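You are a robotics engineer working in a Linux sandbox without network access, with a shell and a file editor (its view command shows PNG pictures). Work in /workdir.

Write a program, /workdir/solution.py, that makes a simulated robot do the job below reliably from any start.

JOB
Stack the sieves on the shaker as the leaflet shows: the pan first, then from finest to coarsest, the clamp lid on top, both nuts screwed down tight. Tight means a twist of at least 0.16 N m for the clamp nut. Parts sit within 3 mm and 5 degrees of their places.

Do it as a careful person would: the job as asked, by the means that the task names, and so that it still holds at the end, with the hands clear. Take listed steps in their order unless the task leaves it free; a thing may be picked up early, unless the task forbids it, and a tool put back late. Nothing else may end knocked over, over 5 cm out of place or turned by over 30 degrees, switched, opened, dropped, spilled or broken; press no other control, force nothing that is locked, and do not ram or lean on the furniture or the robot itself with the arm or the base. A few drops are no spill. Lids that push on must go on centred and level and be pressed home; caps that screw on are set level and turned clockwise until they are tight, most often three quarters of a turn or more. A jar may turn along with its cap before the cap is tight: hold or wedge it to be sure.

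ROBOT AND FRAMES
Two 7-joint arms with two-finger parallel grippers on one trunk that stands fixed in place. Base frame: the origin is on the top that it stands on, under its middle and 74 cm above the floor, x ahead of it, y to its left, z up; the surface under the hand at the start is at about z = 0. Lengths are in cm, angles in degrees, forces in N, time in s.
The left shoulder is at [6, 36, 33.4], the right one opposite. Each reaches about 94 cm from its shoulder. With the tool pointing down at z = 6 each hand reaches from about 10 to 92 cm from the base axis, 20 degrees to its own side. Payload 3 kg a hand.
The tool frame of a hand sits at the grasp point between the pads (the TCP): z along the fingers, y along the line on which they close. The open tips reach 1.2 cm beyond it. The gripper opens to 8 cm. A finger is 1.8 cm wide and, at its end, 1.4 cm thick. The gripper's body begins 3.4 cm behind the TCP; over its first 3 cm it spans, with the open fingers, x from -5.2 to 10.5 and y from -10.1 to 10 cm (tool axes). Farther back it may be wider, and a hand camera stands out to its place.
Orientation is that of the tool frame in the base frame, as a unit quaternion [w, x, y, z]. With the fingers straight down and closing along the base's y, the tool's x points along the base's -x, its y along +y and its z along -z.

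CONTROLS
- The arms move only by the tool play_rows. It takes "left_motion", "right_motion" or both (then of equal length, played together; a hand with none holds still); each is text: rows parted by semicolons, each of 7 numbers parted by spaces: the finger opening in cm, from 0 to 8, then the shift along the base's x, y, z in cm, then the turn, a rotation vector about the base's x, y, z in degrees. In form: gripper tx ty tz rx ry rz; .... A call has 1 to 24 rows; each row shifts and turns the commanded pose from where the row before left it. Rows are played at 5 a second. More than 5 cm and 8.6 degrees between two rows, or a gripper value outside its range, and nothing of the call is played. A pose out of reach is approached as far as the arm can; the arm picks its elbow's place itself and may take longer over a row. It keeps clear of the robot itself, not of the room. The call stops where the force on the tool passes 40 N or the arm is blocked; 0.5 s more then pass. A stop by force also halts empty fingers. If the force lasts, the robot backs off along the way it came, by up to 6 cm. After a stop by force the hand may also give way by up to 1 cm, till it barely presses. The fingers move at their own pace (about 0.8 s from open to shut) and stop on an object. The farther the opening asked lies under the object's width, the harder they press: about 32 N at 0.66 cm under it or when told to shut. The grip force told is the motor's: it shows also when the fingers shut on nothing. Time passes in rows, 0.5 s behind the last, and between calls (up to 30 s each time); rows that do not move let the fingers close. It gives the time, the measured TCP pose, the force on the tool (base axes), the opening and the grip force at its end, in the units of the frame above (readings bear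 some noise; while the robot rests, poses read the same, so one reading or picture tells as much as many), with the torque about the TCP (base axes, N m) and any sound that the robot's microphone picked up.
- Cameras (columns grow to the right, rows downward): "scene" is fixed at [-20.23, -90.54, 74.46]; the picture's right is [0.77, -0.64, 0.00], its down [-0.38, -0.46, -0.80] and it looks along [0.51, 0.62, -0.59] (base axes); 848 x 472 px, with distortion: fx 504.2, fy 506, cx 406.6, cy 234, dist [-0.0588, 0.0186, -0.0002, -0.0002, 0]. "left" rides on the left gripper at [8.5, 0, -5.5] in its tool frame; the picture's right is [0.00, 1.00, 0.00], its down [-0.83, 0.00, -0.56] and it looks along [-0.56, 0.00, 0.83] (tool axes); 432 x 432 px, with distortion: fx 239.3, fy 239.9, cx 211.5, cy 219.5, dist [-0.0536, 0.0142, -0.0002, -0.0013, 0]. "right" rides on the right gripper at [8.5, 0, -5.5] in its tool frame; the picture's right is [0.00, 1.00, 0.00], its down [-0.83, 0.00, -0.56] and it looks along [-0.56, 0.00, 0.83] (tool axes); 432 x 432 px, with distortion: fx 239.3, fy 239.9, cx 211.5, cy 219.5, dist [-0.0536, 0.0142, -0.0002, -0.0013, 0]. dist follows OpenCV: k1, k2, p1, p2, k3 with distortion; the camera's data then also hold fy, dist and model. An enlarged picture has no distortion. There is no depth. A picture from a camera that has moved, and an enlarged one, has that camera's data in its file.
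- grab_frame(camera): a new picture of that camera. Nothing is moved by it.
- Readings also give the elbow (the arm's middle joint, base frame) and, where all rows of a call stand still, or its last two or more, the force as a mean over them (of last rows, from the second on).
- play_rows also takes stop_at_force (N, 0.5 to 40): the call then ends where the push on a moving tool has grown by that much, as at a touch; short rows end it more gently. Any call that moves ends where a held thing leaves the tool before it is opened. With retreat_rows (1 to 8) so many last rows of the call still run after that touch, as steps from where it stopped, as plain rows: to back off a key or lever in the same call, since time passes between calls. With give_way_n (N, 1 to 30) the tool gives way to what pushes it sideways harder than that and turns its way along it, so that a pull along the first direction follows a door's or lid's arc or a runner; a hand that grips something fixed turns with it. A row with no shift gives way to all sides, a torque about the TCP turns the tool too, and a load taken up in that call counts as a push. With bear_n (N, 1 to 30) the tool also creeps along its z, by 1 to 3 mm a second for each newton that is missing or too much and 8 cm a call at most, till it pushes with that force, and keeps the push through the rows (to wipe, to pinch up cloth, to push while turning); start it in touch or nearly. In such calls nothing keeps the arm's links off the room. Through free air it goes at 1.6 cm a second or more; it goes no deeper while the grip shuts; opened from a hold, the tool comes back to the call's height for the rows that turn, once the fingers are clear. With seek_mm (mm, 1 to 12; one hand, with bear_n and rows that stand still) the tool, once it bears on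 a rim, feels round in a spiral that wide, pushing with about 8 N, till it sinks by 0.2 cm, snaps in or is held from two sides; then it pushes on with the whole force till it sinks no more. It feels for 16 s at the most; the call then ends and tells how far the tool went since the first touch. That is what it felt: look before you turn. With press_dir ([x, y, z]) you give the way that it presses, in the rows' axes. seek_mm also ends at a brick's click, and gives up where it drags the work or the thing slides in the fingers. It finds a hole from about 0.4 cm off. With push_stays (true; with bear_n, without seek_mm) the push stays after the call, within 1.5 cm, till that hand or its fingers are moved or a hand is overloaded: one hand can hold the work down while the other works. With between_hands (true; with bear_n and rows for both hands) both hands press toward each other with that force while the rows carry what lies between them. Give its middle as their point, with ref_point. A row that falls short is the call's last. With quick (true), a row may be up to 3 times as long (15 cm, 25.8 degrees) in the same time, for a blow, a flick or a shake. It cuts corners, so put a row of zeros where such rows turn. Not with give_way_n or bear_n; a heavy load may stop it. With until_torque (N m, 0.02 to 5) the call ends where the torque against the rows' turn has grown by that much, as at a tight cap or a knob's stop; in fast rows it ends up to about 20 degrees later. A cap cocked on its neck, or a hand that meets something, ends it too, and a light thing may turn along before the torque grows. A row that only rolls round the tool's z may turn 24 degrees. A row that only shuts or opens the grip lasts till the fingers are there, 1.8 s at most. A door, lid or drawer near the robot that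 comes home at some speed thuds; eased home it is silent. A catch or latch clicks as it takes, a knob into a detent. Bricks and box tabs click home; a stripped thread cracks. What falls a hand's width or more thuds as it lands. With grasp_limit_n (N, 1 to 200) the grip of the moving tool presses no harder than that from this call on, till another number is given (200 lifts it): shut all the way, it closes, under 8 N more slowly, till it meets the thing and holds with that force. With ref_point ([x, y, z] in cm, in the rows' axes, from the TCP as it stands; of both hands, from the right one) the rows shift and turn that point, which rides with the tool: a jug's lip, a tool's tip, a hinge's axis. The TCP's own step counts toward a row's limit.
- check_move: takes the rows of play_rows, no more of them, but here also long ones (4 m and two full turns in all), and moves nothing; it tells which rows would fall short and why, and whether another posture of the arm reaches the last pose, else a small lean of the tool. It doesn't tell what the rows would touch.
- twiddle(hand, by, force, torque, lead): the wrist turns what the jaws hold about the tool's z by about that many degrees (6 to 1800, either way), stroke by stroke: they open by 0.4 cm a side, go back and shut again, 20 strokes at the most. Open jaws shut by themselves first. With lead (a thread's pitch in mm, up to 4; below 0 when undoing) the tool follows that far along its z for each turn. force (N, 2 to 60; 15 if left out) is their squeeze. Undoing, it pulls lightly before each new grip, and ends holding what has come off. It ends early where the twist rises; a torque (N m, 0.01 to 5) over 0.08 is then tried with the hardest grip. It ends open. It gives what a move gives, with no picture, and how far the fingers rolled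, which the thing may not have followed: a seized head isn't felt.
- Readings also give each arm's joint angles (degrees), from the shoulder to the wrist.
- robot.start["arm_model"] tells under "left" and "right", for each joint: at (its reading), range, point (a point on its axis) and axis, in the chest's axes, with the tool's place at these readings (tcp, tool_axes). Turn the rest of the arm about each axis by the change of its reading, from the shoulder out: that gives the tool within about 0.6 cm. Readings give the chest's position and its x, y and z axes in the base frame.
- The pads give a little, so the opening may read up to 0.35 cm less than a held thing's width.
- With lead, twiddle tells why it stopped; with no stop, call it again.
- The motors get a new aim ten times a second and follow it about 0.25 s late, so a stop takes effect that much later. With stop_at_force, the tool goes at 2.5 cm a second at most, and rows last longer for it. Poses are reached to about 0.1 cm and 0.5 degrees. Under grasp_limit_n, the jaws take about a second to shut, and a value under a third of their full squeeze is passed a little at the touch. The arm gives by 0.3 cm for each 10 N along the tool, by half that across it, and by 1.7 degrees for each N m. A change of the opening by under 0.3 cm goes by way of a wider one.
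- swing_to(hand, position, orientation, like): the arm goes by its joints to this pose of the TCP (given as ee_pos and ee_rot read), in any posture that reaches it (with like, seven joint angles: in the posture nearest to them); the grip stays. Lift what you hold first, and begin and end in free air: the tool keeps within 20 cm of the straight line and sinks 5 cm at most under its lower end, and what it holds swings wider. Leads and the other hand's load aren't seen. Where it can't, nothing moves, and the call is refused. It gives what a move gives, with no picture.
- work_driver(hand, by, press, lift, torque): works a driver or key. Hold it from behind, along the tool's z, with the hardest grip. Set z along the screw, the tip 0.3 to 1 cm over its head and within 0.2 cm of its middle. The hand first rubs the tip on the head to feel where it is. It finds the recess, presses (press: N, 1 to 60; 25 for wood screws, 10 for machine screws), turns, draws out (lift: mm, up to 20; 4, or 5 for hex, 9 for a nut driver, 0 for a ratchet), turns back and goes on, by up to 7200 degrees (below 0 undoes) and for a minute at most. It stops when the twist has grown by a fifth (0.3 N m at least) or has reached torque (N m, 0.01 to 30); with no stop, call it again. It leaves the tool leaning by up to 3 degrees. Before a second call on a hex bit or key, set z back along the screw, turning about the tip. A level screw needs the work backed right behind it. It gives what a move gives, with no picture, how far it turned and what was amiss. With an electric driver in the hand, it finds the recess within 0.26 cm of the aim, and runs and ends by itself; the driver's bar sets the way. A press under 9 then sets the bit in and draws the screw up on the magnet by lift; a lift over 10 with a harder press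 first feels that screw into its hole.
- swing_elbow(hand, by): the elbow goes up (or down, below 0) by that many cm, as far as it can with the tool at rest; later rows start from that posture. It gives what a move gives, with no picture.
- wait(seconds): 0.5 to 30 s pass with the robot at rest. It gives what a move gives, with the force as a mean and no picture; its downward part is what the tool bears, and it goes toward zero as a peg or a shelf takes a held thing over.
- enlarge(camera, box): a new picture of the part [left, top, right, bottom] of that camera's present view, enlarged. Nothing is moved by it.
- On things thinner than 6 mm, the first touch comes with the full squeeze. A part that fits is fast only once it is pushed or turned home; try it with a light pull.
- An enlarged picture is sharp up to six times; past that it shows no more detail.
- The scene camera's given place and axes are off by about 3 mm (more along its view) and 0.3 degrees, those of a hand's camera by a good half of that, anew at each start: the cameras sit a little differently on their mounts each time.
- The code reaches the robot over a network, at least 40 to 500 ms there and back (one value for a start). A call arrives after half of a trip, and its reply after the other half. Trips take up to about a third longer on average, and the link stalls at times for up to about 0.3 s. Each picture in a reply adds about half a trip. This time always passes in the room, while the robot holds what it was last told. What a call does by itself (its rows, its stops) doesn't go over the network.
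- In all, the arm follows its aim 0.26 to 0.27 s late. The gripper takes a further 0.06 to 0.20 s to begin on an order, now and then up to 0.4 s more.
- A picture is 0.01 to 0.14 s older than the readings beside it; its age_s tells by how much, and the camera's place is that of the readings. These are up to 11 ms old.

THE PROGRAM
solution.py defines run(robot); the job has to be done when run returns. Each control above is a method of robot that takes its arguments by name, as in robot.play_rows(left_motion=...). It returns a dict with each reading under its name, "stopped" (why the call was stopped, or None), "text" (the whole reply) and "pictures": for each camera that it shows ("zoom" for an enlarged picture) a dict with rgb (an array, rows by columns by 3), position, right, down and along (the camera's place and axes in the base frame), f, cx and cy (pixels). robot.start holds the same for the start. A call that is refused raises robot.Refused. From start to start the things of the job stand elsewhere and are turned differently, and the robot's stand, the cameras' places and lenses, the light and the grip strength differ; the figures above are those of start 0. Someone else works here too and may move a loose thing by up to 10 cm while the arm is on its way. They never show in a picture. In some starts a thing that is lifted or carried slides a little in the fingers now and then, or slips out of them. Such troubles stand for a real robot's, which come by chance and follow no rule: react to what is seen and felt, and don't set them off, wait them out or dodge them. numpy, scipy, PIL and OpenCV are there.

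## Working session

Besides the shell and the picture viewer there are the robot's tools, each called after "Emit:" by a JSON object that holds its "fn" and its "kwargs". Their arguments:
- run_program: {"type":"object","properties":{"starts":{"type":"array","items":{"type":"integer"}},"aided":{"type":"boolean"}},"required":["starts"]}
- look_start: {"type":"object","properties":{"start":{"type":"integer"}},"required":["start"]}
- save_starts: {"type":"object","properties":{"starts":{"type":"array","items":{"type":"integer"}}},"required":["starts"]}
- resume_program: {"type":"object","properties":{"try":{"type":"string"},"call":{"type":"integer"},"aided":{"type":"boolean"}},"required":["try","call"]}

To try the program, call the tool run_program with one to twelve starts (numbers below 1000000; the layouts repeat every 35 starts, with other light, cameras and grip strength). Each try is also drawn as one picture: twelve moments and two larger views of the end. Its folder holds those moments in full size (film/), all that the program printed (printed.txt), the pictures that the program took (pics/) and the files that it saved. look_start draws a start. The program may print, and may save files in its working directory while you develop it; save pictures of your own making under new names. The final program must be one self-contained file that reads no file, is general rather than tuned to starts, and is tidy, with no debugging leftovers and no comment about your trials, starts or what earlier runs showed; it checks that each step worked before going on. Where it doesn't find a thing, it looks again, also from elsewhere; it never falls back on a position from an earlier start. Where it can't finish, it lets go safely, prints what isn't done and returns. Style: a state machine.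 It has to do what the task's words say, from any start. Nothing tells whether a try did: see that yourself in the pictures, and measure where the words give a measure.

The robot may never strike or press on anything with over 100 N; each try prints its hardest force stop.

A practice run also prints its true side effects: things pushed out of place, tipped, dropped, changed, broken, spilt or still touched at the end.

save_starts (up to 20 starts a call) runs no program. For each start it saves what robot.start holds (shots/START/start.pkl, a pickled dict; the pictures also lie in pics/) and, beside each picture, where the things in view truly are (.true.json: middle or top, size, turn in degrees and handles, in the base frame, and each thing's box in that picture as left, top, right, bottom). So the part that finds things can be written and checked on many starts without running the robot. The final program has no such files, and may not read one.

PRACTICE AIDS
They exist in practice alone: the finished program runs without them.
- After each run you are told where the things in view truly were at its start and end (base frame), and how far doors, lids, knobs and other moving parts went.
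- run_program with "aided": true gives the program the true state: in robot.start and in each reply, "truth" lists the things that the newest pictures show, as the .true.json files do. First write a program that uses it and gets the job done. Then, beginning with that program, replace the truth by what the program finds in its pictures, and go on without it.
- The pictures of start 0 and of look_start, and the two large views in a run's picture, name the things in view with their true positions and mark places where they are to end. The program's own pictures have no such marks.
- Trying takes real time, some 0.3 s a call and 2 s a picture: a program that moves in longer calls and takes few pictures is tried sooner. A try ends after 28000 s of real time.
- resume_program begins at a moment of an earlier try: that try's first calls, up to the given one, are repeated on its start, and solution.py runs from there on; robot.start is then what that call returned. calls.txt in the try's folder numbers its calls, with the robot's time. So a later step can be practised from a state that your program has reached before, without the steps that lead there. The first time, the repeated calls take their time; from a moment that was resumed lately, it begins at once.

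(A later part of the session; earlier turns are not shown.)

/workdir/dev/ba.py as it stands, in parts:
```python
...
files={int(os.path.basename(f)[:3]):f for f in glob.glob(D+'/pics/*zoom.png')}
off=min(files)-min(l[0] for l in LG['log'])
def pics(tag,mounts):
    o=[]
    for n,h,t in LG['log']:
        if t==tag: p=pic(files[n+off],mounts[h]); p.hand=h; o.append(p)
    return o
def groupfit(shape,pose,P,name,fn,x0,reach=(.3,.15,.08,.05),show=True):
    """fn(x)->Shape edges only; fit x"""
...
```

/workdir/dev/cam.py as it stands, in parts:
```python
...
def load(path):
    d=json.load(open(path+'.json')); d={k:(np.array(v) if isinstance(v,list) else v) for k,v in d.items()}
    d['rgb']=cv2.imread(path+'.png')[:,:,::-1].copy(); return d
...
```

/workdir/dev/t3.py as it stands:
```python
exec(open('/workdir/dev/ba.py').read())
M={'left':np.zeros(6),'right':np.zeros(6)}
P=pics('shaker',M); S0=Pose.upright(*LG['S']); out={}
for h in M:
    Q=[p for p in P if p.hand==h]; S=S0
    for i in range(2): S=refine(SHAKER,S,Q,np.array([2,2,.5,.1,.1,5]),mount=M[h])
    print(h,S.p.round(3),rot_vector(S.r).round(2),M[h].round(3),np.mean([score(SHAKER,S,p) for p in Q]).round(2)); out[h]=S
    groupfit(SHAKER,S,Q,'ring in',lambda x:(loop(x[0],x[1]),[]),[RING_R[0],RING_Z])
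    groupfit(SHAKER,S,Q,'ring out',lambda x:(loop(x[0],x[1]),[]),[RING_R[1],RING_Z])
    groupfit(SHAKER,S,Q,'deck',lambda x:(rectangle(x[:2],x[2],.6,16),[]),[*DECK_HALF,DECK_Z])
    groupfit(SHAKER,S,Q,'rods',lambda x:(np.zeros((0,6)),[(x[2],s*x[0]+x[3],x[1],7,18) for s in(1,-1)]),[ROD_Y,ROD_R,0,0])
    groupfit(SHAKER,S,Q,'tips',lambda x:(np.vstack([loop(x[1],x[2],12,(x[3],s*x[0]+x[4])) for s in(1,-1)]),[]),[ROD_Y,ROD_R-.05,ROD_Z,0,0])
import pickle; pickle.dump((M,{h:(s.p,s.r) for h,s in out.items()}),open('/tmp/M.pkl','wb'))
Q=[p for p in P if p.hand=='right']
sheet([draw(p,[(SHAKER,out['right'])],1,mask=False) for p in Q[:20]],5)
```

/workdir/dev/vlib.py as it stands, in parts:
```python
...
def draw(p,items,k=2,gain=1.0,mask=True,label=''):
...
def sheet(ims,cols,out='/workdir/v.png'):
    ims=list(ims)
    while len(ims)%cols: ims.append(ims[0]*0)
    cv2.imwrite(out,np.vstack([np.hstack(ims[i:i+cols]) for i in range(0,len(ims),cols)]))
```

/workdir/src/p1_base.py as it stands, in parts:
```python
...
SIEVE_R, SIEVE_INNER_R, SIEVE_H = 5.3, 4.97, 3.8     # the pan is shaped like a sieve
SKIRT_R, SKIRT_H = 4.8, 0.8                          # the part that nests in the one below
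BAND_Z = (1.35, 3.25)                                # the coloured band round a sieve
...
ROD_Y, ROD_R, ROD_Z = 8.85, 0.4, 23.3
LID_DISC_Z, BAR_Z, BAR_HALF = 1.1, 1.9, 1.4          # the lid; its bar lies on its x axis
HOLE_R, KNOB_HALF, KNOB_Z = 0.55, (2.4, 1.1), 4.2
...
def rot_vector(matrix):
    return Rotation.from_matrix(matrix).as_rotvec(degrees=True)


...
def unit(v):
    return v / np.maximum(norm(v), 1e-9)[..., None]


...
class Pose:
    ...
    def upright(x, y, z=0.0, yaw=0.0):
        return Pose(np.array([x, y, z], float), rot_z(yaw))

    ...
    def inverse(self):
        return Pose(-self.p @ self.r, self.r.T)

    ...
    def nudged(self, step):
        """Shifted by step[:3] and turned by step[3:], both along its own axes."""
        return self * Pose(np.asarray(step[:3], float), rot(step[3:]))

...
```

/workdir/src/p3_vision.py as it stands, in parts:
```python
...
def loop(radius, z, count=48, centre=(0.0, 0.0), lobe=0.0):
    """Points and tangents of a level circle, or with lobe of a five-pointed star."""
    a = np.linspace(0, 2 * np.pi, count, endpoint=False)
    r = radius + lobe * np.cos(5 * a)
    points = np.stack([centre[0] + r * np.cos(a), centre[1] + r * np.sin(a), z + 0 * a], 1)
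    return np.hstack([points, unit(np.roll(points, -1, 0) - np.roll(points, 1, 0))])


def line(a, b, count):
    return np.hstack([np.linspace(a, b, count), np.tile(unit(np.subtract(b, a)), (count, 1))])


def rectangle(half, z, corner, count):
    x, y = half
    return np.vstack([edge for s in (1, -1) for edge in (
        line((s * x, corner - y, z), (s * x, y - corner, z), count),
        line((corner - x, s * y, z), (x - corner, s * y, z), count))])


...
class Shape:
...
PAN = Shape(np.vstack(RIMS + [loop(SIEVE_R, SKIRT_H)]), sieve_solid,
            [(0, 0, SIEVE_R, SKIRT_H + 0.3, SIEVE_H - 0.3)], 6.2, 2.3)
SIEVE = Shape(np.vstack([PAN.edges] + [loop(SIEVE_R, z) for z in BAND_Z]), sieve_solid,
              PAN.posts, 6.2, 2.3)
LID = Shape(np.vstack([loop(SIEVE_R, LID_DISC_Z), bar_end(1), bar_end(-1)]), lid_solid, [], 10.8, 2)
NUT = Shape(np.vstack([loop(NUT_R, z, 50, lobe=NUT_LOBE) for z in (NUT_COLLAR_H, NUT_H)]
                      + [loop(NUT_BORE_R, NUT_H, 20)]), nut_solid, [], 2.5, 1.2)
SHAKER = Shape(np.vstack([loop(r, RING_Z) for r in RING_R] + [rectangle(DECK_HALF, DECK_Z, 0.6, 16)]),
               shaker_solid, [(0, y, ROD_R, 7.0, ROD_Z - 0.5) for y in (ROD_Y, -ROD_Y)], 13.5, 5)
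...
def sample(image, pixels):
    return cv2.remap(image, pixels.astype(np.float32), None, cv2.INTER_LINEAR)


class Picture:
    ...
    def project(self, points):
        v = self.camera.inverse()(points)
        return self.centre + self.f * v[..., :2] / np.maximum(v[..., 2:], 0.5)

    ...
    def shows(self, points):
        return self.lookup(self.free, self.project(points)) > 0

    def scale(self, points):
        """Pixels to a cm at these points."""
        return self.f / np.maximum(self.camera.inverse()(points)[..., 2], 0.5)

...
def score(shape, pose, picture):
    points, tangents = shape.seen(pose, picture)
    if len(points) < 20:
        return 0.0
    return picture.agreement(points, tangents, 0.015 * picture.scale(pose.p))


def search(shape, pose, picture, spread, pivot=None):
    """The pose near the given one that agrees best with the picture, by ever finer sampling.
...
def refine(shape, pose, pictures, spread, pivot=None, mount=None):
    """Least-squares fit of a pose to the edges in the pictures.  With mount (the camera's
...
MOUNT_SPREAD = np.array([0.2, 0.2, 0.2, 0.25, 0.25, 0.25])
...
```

View /workdir/v.png

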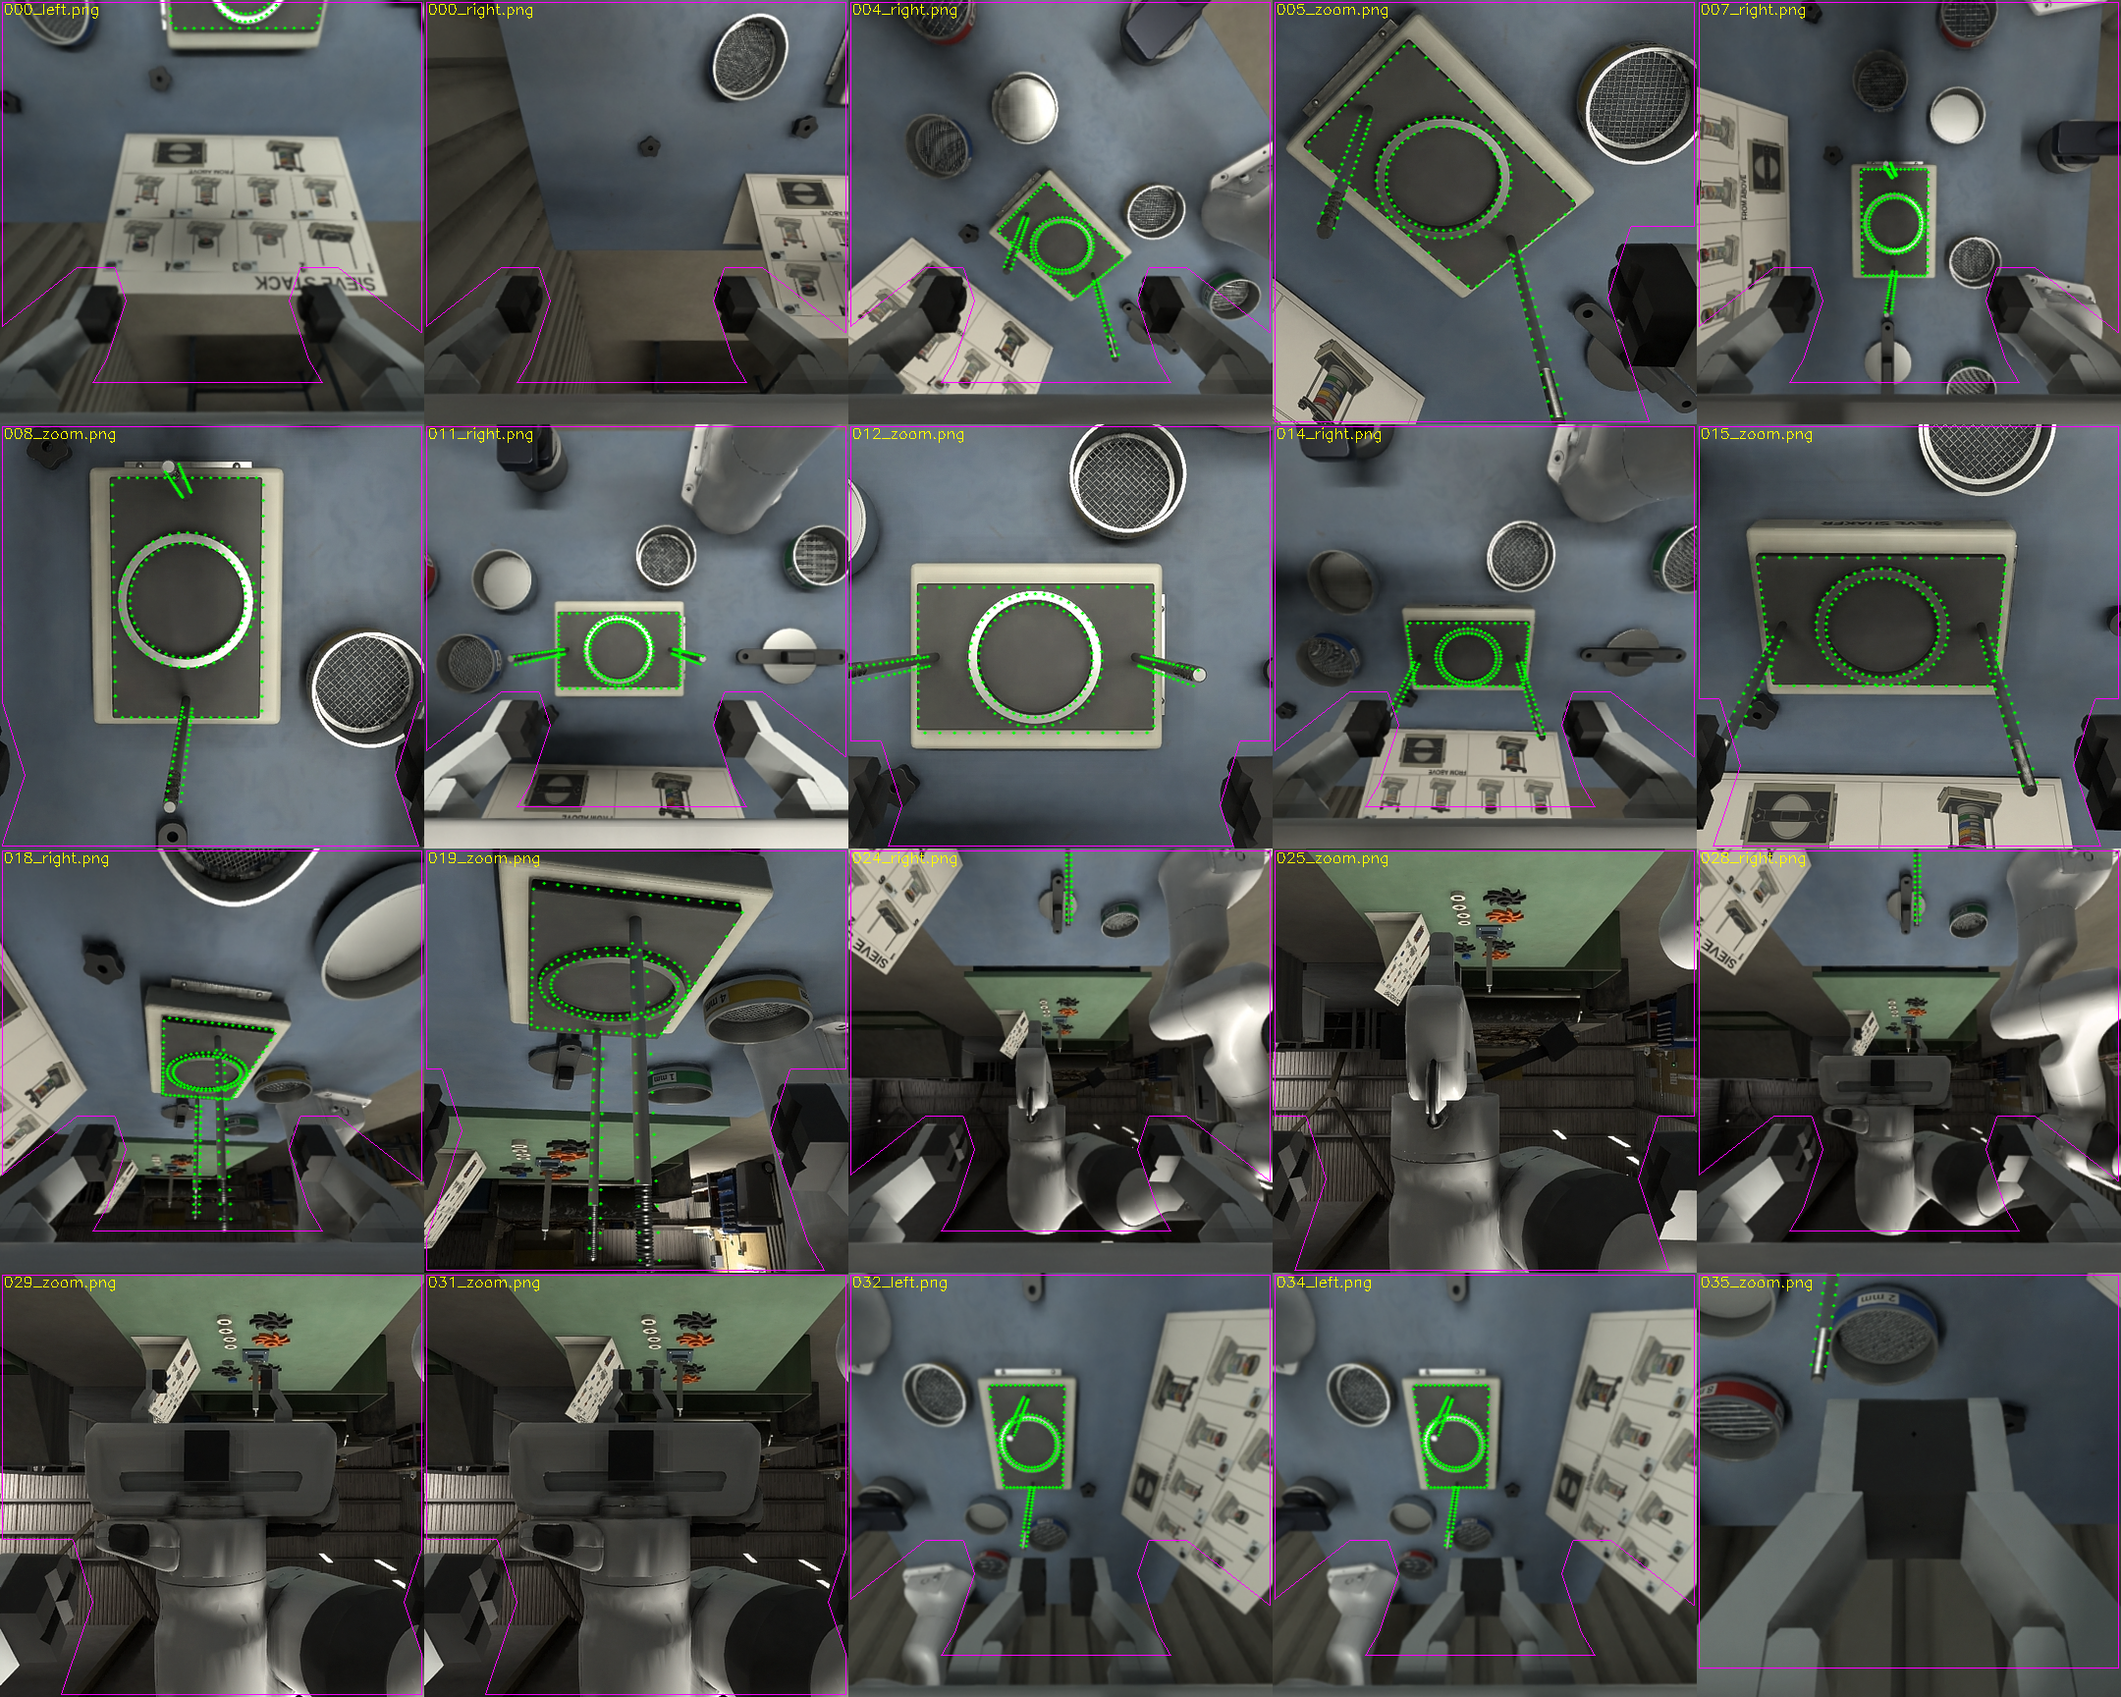

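```bash
cd /workdir && python - <<'E'
s=open('dev/ba.py').read()
s=s.replace("off=min(files)-min(l[0] for l in LG['log'])","order=sorted(files); assert len(order)==len(LG['log'])")
s=s.replace("for n,h,t in LG['log']:","for k,(n,h,t) in zip(order,LG['log']):").replace("files[n+off]","files[k]")
open('dev/ba.py','w').write(s)
E
python dev/t3.py
```

```text
left [35.011 14.906  0.575] [-0.08 -0.09  0.09] [ 0.062  0.144 -0.075  0.025  0.031 -0.114] 0.7
ring in          [4.95 5.4 ] -> [4.999 5.525] n 838 inl 0.79 med 0.87
ring out         [5.8 5.4] -> [5.729 5.532] n 842 inl 0.78 med 0.87
deck             [ 6.45 10.45  4.6 ] -> [ 6.477 10.493  4.562] n 737 inl 0.77 med 0.85
rods             [8.85 0.4  0.   0.  ] -> [8.837e+00 3.920e-01 0.000e+00 7.000e-03] n 695 inl 0.90 med 0.62
tips             [ 8.85  0.35 23.3   0.    0.  ] -> [8.8410e+00 3.0000e-01 2.3361e+01 5.0000e-03 5.0000e-03] n 276 inl 0.82 med 0.71
right [34.764 14.748  0.052] [-0.62 -0.12  0.44] [-0.1    0.469  0.21   0.749  0.396 -0.51 ] 0.38
ring in          [4.95 5.4 ] -> [5.036 5.262] n 635 inl 0.68 med 0.94
ring out         [5.8 5.4] -> [5.737 5.458] n 635 inl 0.56 med 1.23
deck             [ 6.45 10.45  4.6 ] -> [ 6.445 10.451  4.606] n 561 inl 0.70 med 0.97
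rods             [8.85 0.4  0.   0.  ] -> [ 8.934  0.381 -0.013  0.039] n 543 inl 0.72 med 0.94
tips             [ 8.85  0.35 23.3   0.    0.  ] -> [ 8.8970e+00  3.4300e-01  2.3332e+01 -1.4000e-02 -2.9000e-02] n 195 inl 0.75 med 0.93
```

```bash
cd /workdir && cat > dev/t4.py <<'E'
exec(open('/workdir/dev/ba.py').read())
np.set_printoptions(suppress=True,precision=3,linewidth=150)
M={'left':np.zeros(6),'right':np.zeros(6)}
P=pics('shaker',M); S0=Pose.upright(*LG['S'])
ims=[]
for p in P:
    if p.f<900 and 13*p.scale(S0([0,0,5]))<240:
        S=search(SHAKER,S0,p,np.array([.7,.7,.7,0,0,1])); S=refine(SHAKER,S,[p],np.array([2,2,2,.5,.5,5])); S=refine(SHAKER,S,[p],np.array([2,2,2,.5,.5,5]))
        print(p.hand,p.name[-12:],p.camera.p,p.camera.r[:,2],S.p,rot_vector(S.r),round(score(SHAKER,S,p),2))
        ims.append(draw(p,[(SHAKER,S)],2,mask=False))
sheet(ims[-4:],2)
E
python dev/t4.py
```

```text
left 015_zoom.png [40.75 14.74 49.63] [ 0.005 -0.003 -1.   ] [34.904 14.858  0.635] [-0.065 -0.227  0.026] 0.93
left 023_zoom.png [17.37 14.8  44.09] [ 0.559 -0.004 -0.829] [34.863 14.859  0.556] [ 0.006  0.198 -0.05 ] 0.81
left 030_zoom.png [34.72  8.77 49.61] [ 0.002 -0.004 -1.   ] [34.947 14.967  0.816] [-0.652 -0.18  -0.024] 0.82
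left 038_zoom.png [34.76 31.27 42.22] [-0.003 -0.564 -0.826] [34.912 15.098  0.647] [ 1.142 -0.054  0.003] 0.82
left 046_zoom.png [42.76 22.81 48.45] [-0.287 -0.288 -0.914] [35.04  15.029  0.433] [-0.083 -0.086 -0.069] 0.89
left 055_zoom.png [48.58  0.91 42.96] [-0.248  0.249 -0.936] [34.752 15.109  0.339] [ 0.106 -0.192 -0.221] 0.9
left 064_zoom.png [26.65  6.66 48.46] [ 0.291  0.292 -0.911] [35.024 14.849  0.421] [ 0.096 -0.09  -0.075] 0.86
left 072_zoom.png [34.73 42.6  30.82] [-0.001 -0.859 -0.512] [34.895 15.047  0.533] [-0.011 -0.019 -0.028] 0.72
right 110_zoom.png [40.72 14.79 49.66] [ 0.009  0.003 -1.   ] [35.021 15.334  0.572] [ 0.055 -0.227 -0.261] 0.89
right 118_zoom.png [17.4  14.88 44.09] [ 0.561 -0.    -0.828] [34.987 15.32   0.466] [ 0.178  0.267 -0.217] 0.81
right 126_zoom.png [34.77 -1.63 42.26] [ 0.001  0.56  -0.828] [34.797 14.933  0.569] [-0.489  0.134 -0.145] 0.87
right 134_zoom.png [42.89  6.83 48.39] [-0.291  0.291 -0.911] [34.803 14.958  0.09 ] [ 0.102  0.198 -0.366] 0.82
right 142_zoom.png [26.79 22.92 48.43] [ 0.287 -0.288 -0.914] [35.18  15.248  0.333] [ 0.143 -0.145  0.13 ] 0.79
right 150_zoom.png [ 34.82 -12.99  30.81] [ 0.001  0.858 -0.514] [34.816 15.085  0.461] [-0.342  0.164 -0.106] 0.77
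```

```bash
cd /workdir && cat > dev/t5.py <<'E'
exec(open('/workdir/dev/ba.py').read())
np.set_printoptions(suppress=True,precision=3,linewidth=150)
from scipy.optimize import least_squares
M={'left':np.zeros(6),'right':np.zeros(6)}
P=pics('shaker',M); S0=Pose.upright(34.95,15,.5,0)
par=dict(ri=5.0,ro=5.73,rz=5.52,dx=6.48,dy=10.49,dz=4.56,ry=8.84,rr=.39,tr=.3,tz=23.36)
def build(d):
    return Shape(np.vstack([loop(d['ri'],d['rz']),loop(d['ro'],d['rz']),rectangle((d['dx'],d['dy']),d['dz'],.6,16)]+[loop(d['tr'],d['tz'],12,(0,s*d['ry'])) for s in(1,-1)]),shaker_solid,[(0,s*d['ry'],d['rr'],7,18.5) for s in(1,-1)],13,5)
SH=build(par); out={}
for h in M:
    Q=[p for p in P if p.hand==h]; W=[p for p in Q if p.f<900 and 13*p.scale(S0([0,0,5]))<240]; F=[]
    for p in W:
        S=search(SH,S0,p,np.array([.6,.6,.6,0,0,.5])); S=refine(SH,S,[p],np.array([2,2,2,.1,.1,5])); F.append(p.camera.inverse()*S)
    pts=np.array([[0,9,5],[0,-9,5],[6,0,5],[-6,0,5],[0,9,23],[0,-9,23.]])
    def res(x):
        S=Pose.upright(*x[6:10]); return np.concatenate([((p.given.nudged(x[:6])*f)(pts)-S(pts)).ravel()/.1 for p,f in zip(W,F)]+[x[:6]/MOUNT_SPREAD])
    x=least_squares(res,np.r_[np.zeros(6),S0.p,0]).x; print(h,x,np.std(res(x))); M[h][:]=x[:6]; S=Pose.upright(*x[6:])
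    for p in Q: p.camera=p.given.nudged(M[h])
    out[h]=S
for it in range(3):
  for h in M:
    Q=[p for p in P if p.hand==h]; S=out[h]=refine(SH,out[h],Q,np.array([2,2,.5,.1,.1,5]),mount=M[h])
    print(h,S.p.round(3),rot_vector(S.r).round(2),M[h].round(3),np.mean([score(SH,S,p) for p in Q]).round(2))
  if it==2:
   for h in M:
    Q=[p for p in P if p.hand==h]; S=out[h]; d=par
    groupfit(SH,S,Q,'ring in',lambda x:(loop(x[0],x[1]),[]),[d['ri'],d['rz']])
    groupfit(SH,S,Q,'ring out',lambda x:(loop(x[0],x[1]),[]),[d['ro'],d['rz']])
    groupfit(SH,S,Q,'deck',lambda x:(rectangle(x[:2],x[2],.6,16),[]),[d['dx'],d['dy'],d['dz']])
    groupfit(SH,S,Q,'rods',lambda x:(np.zeros((0,6)),[(x[2],s*x[0]+x[3],x[1],7,18) for s in(1,-1)]),[d['ry'],d['rr'],0,0])
    groupfit(SH,S,Q,'tips',lambda x:(np.vstack([loop(x[1],x[2],12,(x[3],s*x[0]+x[4])) for s in(1,-1)]),[]),[d['ry'],d['tr'],d['tz'],0,0])
import pickle; pickle.dump((M,{h:(s.p,s.r) for h,s in out.items()}),open('/tmp/M.pkl','wb'))
Q=[p for p in P if p.hand=='right']
sheet([draw(p,[(SH,out['right'])],1,mask=False,gain=1.4) for p in Q[:8]+Q[-8:]],4)
E
python dev/t5.py
```

```text
left [ 0.085  0.146 -0.074  0.023  0.008 -0.021 34.999 14.943  0.581 -0.016] 0.16470726489020945
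right [-0.178  0.073 -0.162 -0.032 -0.088 -0.034 35.057 15.068  0.527 -0.224] 0.23801618779095565
left [35.012 14.937  0.583] [-0.04 -0.05 -0.05] [ 0.096  0.148 -0.101  0.022 -0.019  0.019] 0.8
right [35.066 15.068  0.534] [-0.   -0.06 -0.12] [-0.147  0.049 -0.173 -0.058 -0.115 -0.176] 0.85
left [35.013 14.936  0.583] [-0.04 -0.05 -0.05] [ 0.096  0.145 -0.102  0.019 -0.02   0.021] 0.8
right [35.067 15.068  0.533] [-0.   -0.07 -0.11] [-0.149  0.047 -0.172 -0.061 -0.11  -0.191] 0.85
left [35.013 14.936  0.583] [-0.04 -0.05 -0.05] [ 0.096  0.145 -0.102  0.019 -0.02   0.021] 0.8
right [35.067 15.068  0.533] [-0.   -0.07 -0.11] [-0.149  0.047 -0.172 -0.062 -0.11  -0.193] 0.85
ring in          [5.   5.52] -> [5.001 5.517] n 838 inl 0.95 med 0.45
ring out         [5.73 5.52] -> [5.727 5.524] n 842 inl 0.96 med 0.45
deck             [ 6.48 10.49  4.56] -> [ 6.497 10.524  4.49 ] n 734 inl 0.88 med 0.64
rods             [8.84 0.39 0.   0.  ] -> [ 8.837  0.394 -0.002 -0.002] n 696 inl 0.90 med 0.61
tips             [ 8.84  0.3  23.36  0.    0.  ] -> [ 8.836  0.302 23.365  0.001  0.005] n 276 inl 0.84 med 0.72
ring in          [5.   5.52] -> [5.001 5.522] n 636 inl 0.98 med 0.46
ring out         [5.73 5.52] -> [5.726 5.527] n 635 inl 0.97 med 0.48
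deck             [ 6.48 10.49  4.56] -> [ 6.48  10.513  4.54 ] n 563 inl 0.92 med 0.65
rods             [8.84 0.39 0.   0.  ] -> [ 8.845  0.394 -0.001 -0.003] n 554 inl 0.91 med 0.51
tips             [ 8.84  0.3  23.36  0.    0.  ] -> [ 8.841  0.3   23.357  0.     0.002] n 208 inl 0.90 med 0.57
```

View /workdir/v.png

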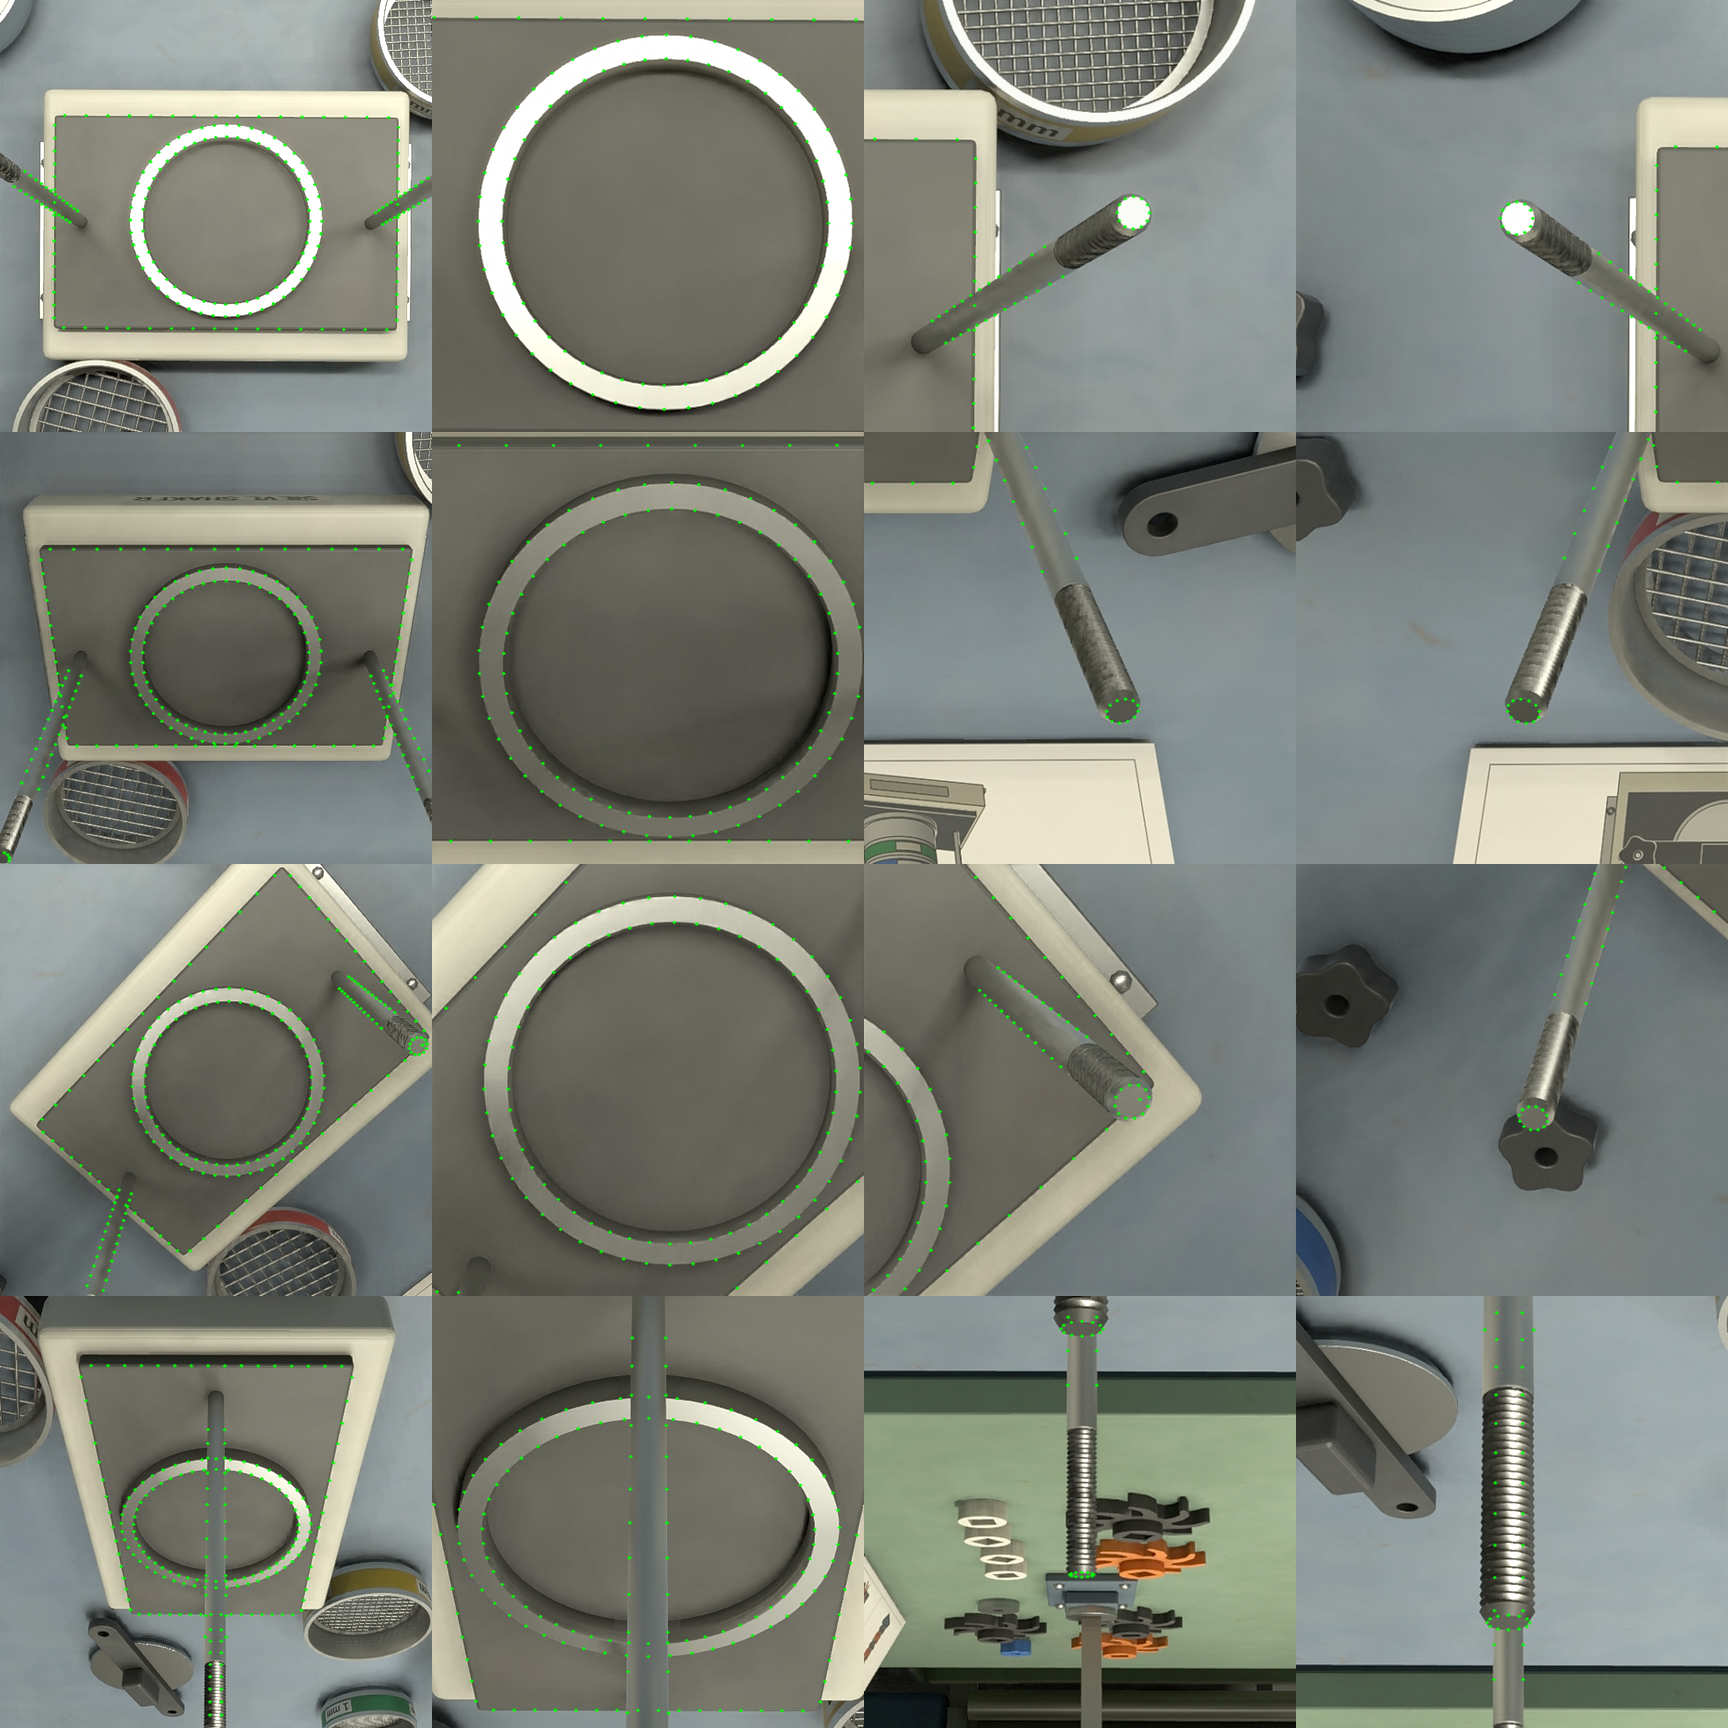

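```bash
cd /workdir && cat > dev/t6.py <<'E'
exec(open('/workdir/dev/ba.py').read())
np.set_printoptions(suppress=True,precision=3,linewidth=150)
import pickle; M,out=pickle.load(open('/tmp/M.pkl','rb'))
T=LG['T']; ims=[]
def start(name,shape):
    P=pics(name,M); t=T[name]; S=Pose.upright(*t['centre'][:2],0,t['yaw'])
    S=search(shape,S,P[0],np.array([.3,.3,0,0,0,36 if 'nut' in name else 1]))
    S=refine(shape,S,P,np.array([2,2,.3,.3,.3,5])); print(name,t['centre'],t['yaw'],S.p,rot_vector(S.r),[round(score(shape,S,p),2) for p in P]); 
    ims.extend(draw(p,[(shape,S)],1,mask=False,gain=1.4) for p in P[:4])
    return P,Pose.upright(*S.p[:2],0,S.yaw)
for name,shape in(('sieve pan',PAN),('fine sieve',SIEVE)):
    P,S=start(name,shape)
    for n,x in(('rim out',[SIEVE_R,SIEVE_H]),('rim in',[SIEVE_INNER_R,SIEVE_H]),('shoulder',[SIEVE_R,SKIRT_H]),('floor',[SIEVE_INNER_R,.85]),('ledge',[4.4,.85]),('band0',[SIEVE_R,BAND_Z[0]]),('band1',[SIEVE_R,BAND_Z[1]])):
        groupfit(shape,S,P,n,lambda x:(loop(x[0],x[1]),[]),x,reach=(.15,.1,.06,.05))
P,S=start('clamp lid',LID)
groupfit(LID,S,P,'disc',lambda x:(loop(x[0],x[1]),[]),[SIEVE_R,LID_DISC_Z])
groupfit(LID,S,P,'holes',lambda x:(np.vstack([loop(x[1],x[2],16,(s*x[0],0)) for s in(1,-1)]),[]),[ROD_Y,HOLE_R,BAR_Z])
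groupfit(LID,S,P,'bar',lambda x:(np.vstack([line((-8.8,s*x[0],x[1]),(8.8,s*x[0],x[1]),24) for s in(1,-1)]),[]),[BAR_HALF,BAR_Z])
groupfit(LID,S,P,'ends',lambda x:(np.vstack([loop(x[1],x[2],20,(s*x[0],0))[np.arange(-4,5)+(0 if s>0 else 10)] for s in(1,-1)]),[]),[8.8,BAR_HALF,BAR_Z])
groupfit(LID,S,P,'knob',lambda x:(rectangle(x[:2],x[2],.5,8),[]),[2.3,1.0,4.15])
P,S=start('clamp nut',NUT) if any(l[2]=='clamp nut' for l in LG['log']) else (0,0)
sheet(ims,4)
E
sed -i 's/^P,S=start(.clamp nut.*//' dev/t6.py; python dev/t6.py; python - <<'E'
exec(open('/workdir/dev/ba.py').read())
import pickle; M,out=pickle.load(open('/tmp/M.pkl','rb'))
P=[p for p in pics('shaker',M) if p.hand=='right']; S=Pose(*out['right'])
for p in P[-2:]:
  for s in (1,-1):
    z=np.arange(18.5,23.4,.01); e=unit((p.camera.p-S([0,s*8.84,22]))*[1,1,0])*.38
    pts=S(np.stack([0*z,s*8.84+0*z,z],1))+e
    if p.shows(pts).mean()<.9: continue
    v=sample(p.image,p.project(pts)[None])[0].mean(-1); v=v-np.convolve(v,np.ones(31)/31,'same'); v[:20]=v[-20:]=0
    F=abs(np.fft.rfft(v*np.hanning(len(v)),8192)); fr=np.fft.rfftfreq(8192,.01); print(s,1/fr[F.argmax()], z[np.nonzero(abs(v)>.6)[0][0]]+.53)
E
```

```text
sieve pan [18.8, -3.1, 1.9] -27.0 [18.869 -3.063  0.05 ] [  0.338   0.021 -28.216] [np.float64(0.65), np.float64(0.78), np.float64(0.93), np.float64(0.72), np.float64(0.74)]
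rim out          [5.3 3.8] -> [5.325 3.818] n 240 inl 0.95 med 0.67
rim in           [4.97 3.8 ] -> [5.014 3.809] n 240 inl 0.91 med 0.75
shoulder         [5.3 0.8] -> [5.325 0.798] n 74 inl 0.86 med 0.66
floor            [4.97 0.85] -> [4.911 1.18 ] n 173 inl 0.76 med 1.00
ledge            [4.4  0.85] -> [4.433 0.908] n 200 inl 0.65 med 1.04
band0            [5.3  1.35] -> [5.347 1.205] n 76 inl 0.72 med 1.02
band1            [5.3  3.25] -> [5.325 3.818] n 240 inl 0.95 med 0.68
fine sieve [38.1, -24.6, 1.9] -44.0 [ 38.27  -24.434  -0.046] [ -0.405   0.637 -44.285] [np.float64(0.28), np.float64(0.18), np.float64(0.27), np.float64(0.39), np.float64(0.3), np.float64(0.38)]
rim out          [5.3 3.8] -> [5.326 3.683] n 288 inl 0.61 med 1.16
rim in           [4.97 3.8 ] -> [4.96 3.75] n 288 inl 0.67 med 1.02
shoulder         [5.3 0.8] -> [5.295 0.592] n 77 inl 0.69 med 0.94
floor            [4.97 0.85] -> [4.965 0.898] n 213 inl 0.62 med 1.06
ledge            [4.4  0.85] -> [4.393 0.837] n 246 inl 0.70 med 0.93
band0            [5.3  1.35] -> [5.355 1.447] n 76 inl 0.68 med 1.09
band1            [5.3  3.25] -> [5.295 3.1  ] n 83 inl 0.72 med 0.85
clamp lid [42.6, 41.8, 2.1] -73.0 [42.538 41.763  0.057] [ -0.196   0.03  -72.839] [np.float64(0.9), np.float64(0.87), np.float64(0.9), np.float64(0.89), np.float64(0.86)]
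disc             [5.3 1.1] -> [5.323 1.056] n 198 inl 0.97 med 0.28
holes            [8.85 0.55 1.9 ] -> [8.854 0.536 1.965] n 160 inl 0.95 med 0.35
bar              [1.4 1.9] -> [1.392 1.977] n 204 inl 0.92 med 0.50
ends             [8.8 1.4 1.9] -> [8.856 1.396 1.986] n 90 inl 0.98 med 0.28
knob             [2.3  1.   4.15] -> [2.23  0.997 4.137] n 160 inl 0.91 med 0.68
1 0.12545176110260337 20.200000000000184
-1 0.1256441717791411 20.210000000000186
```

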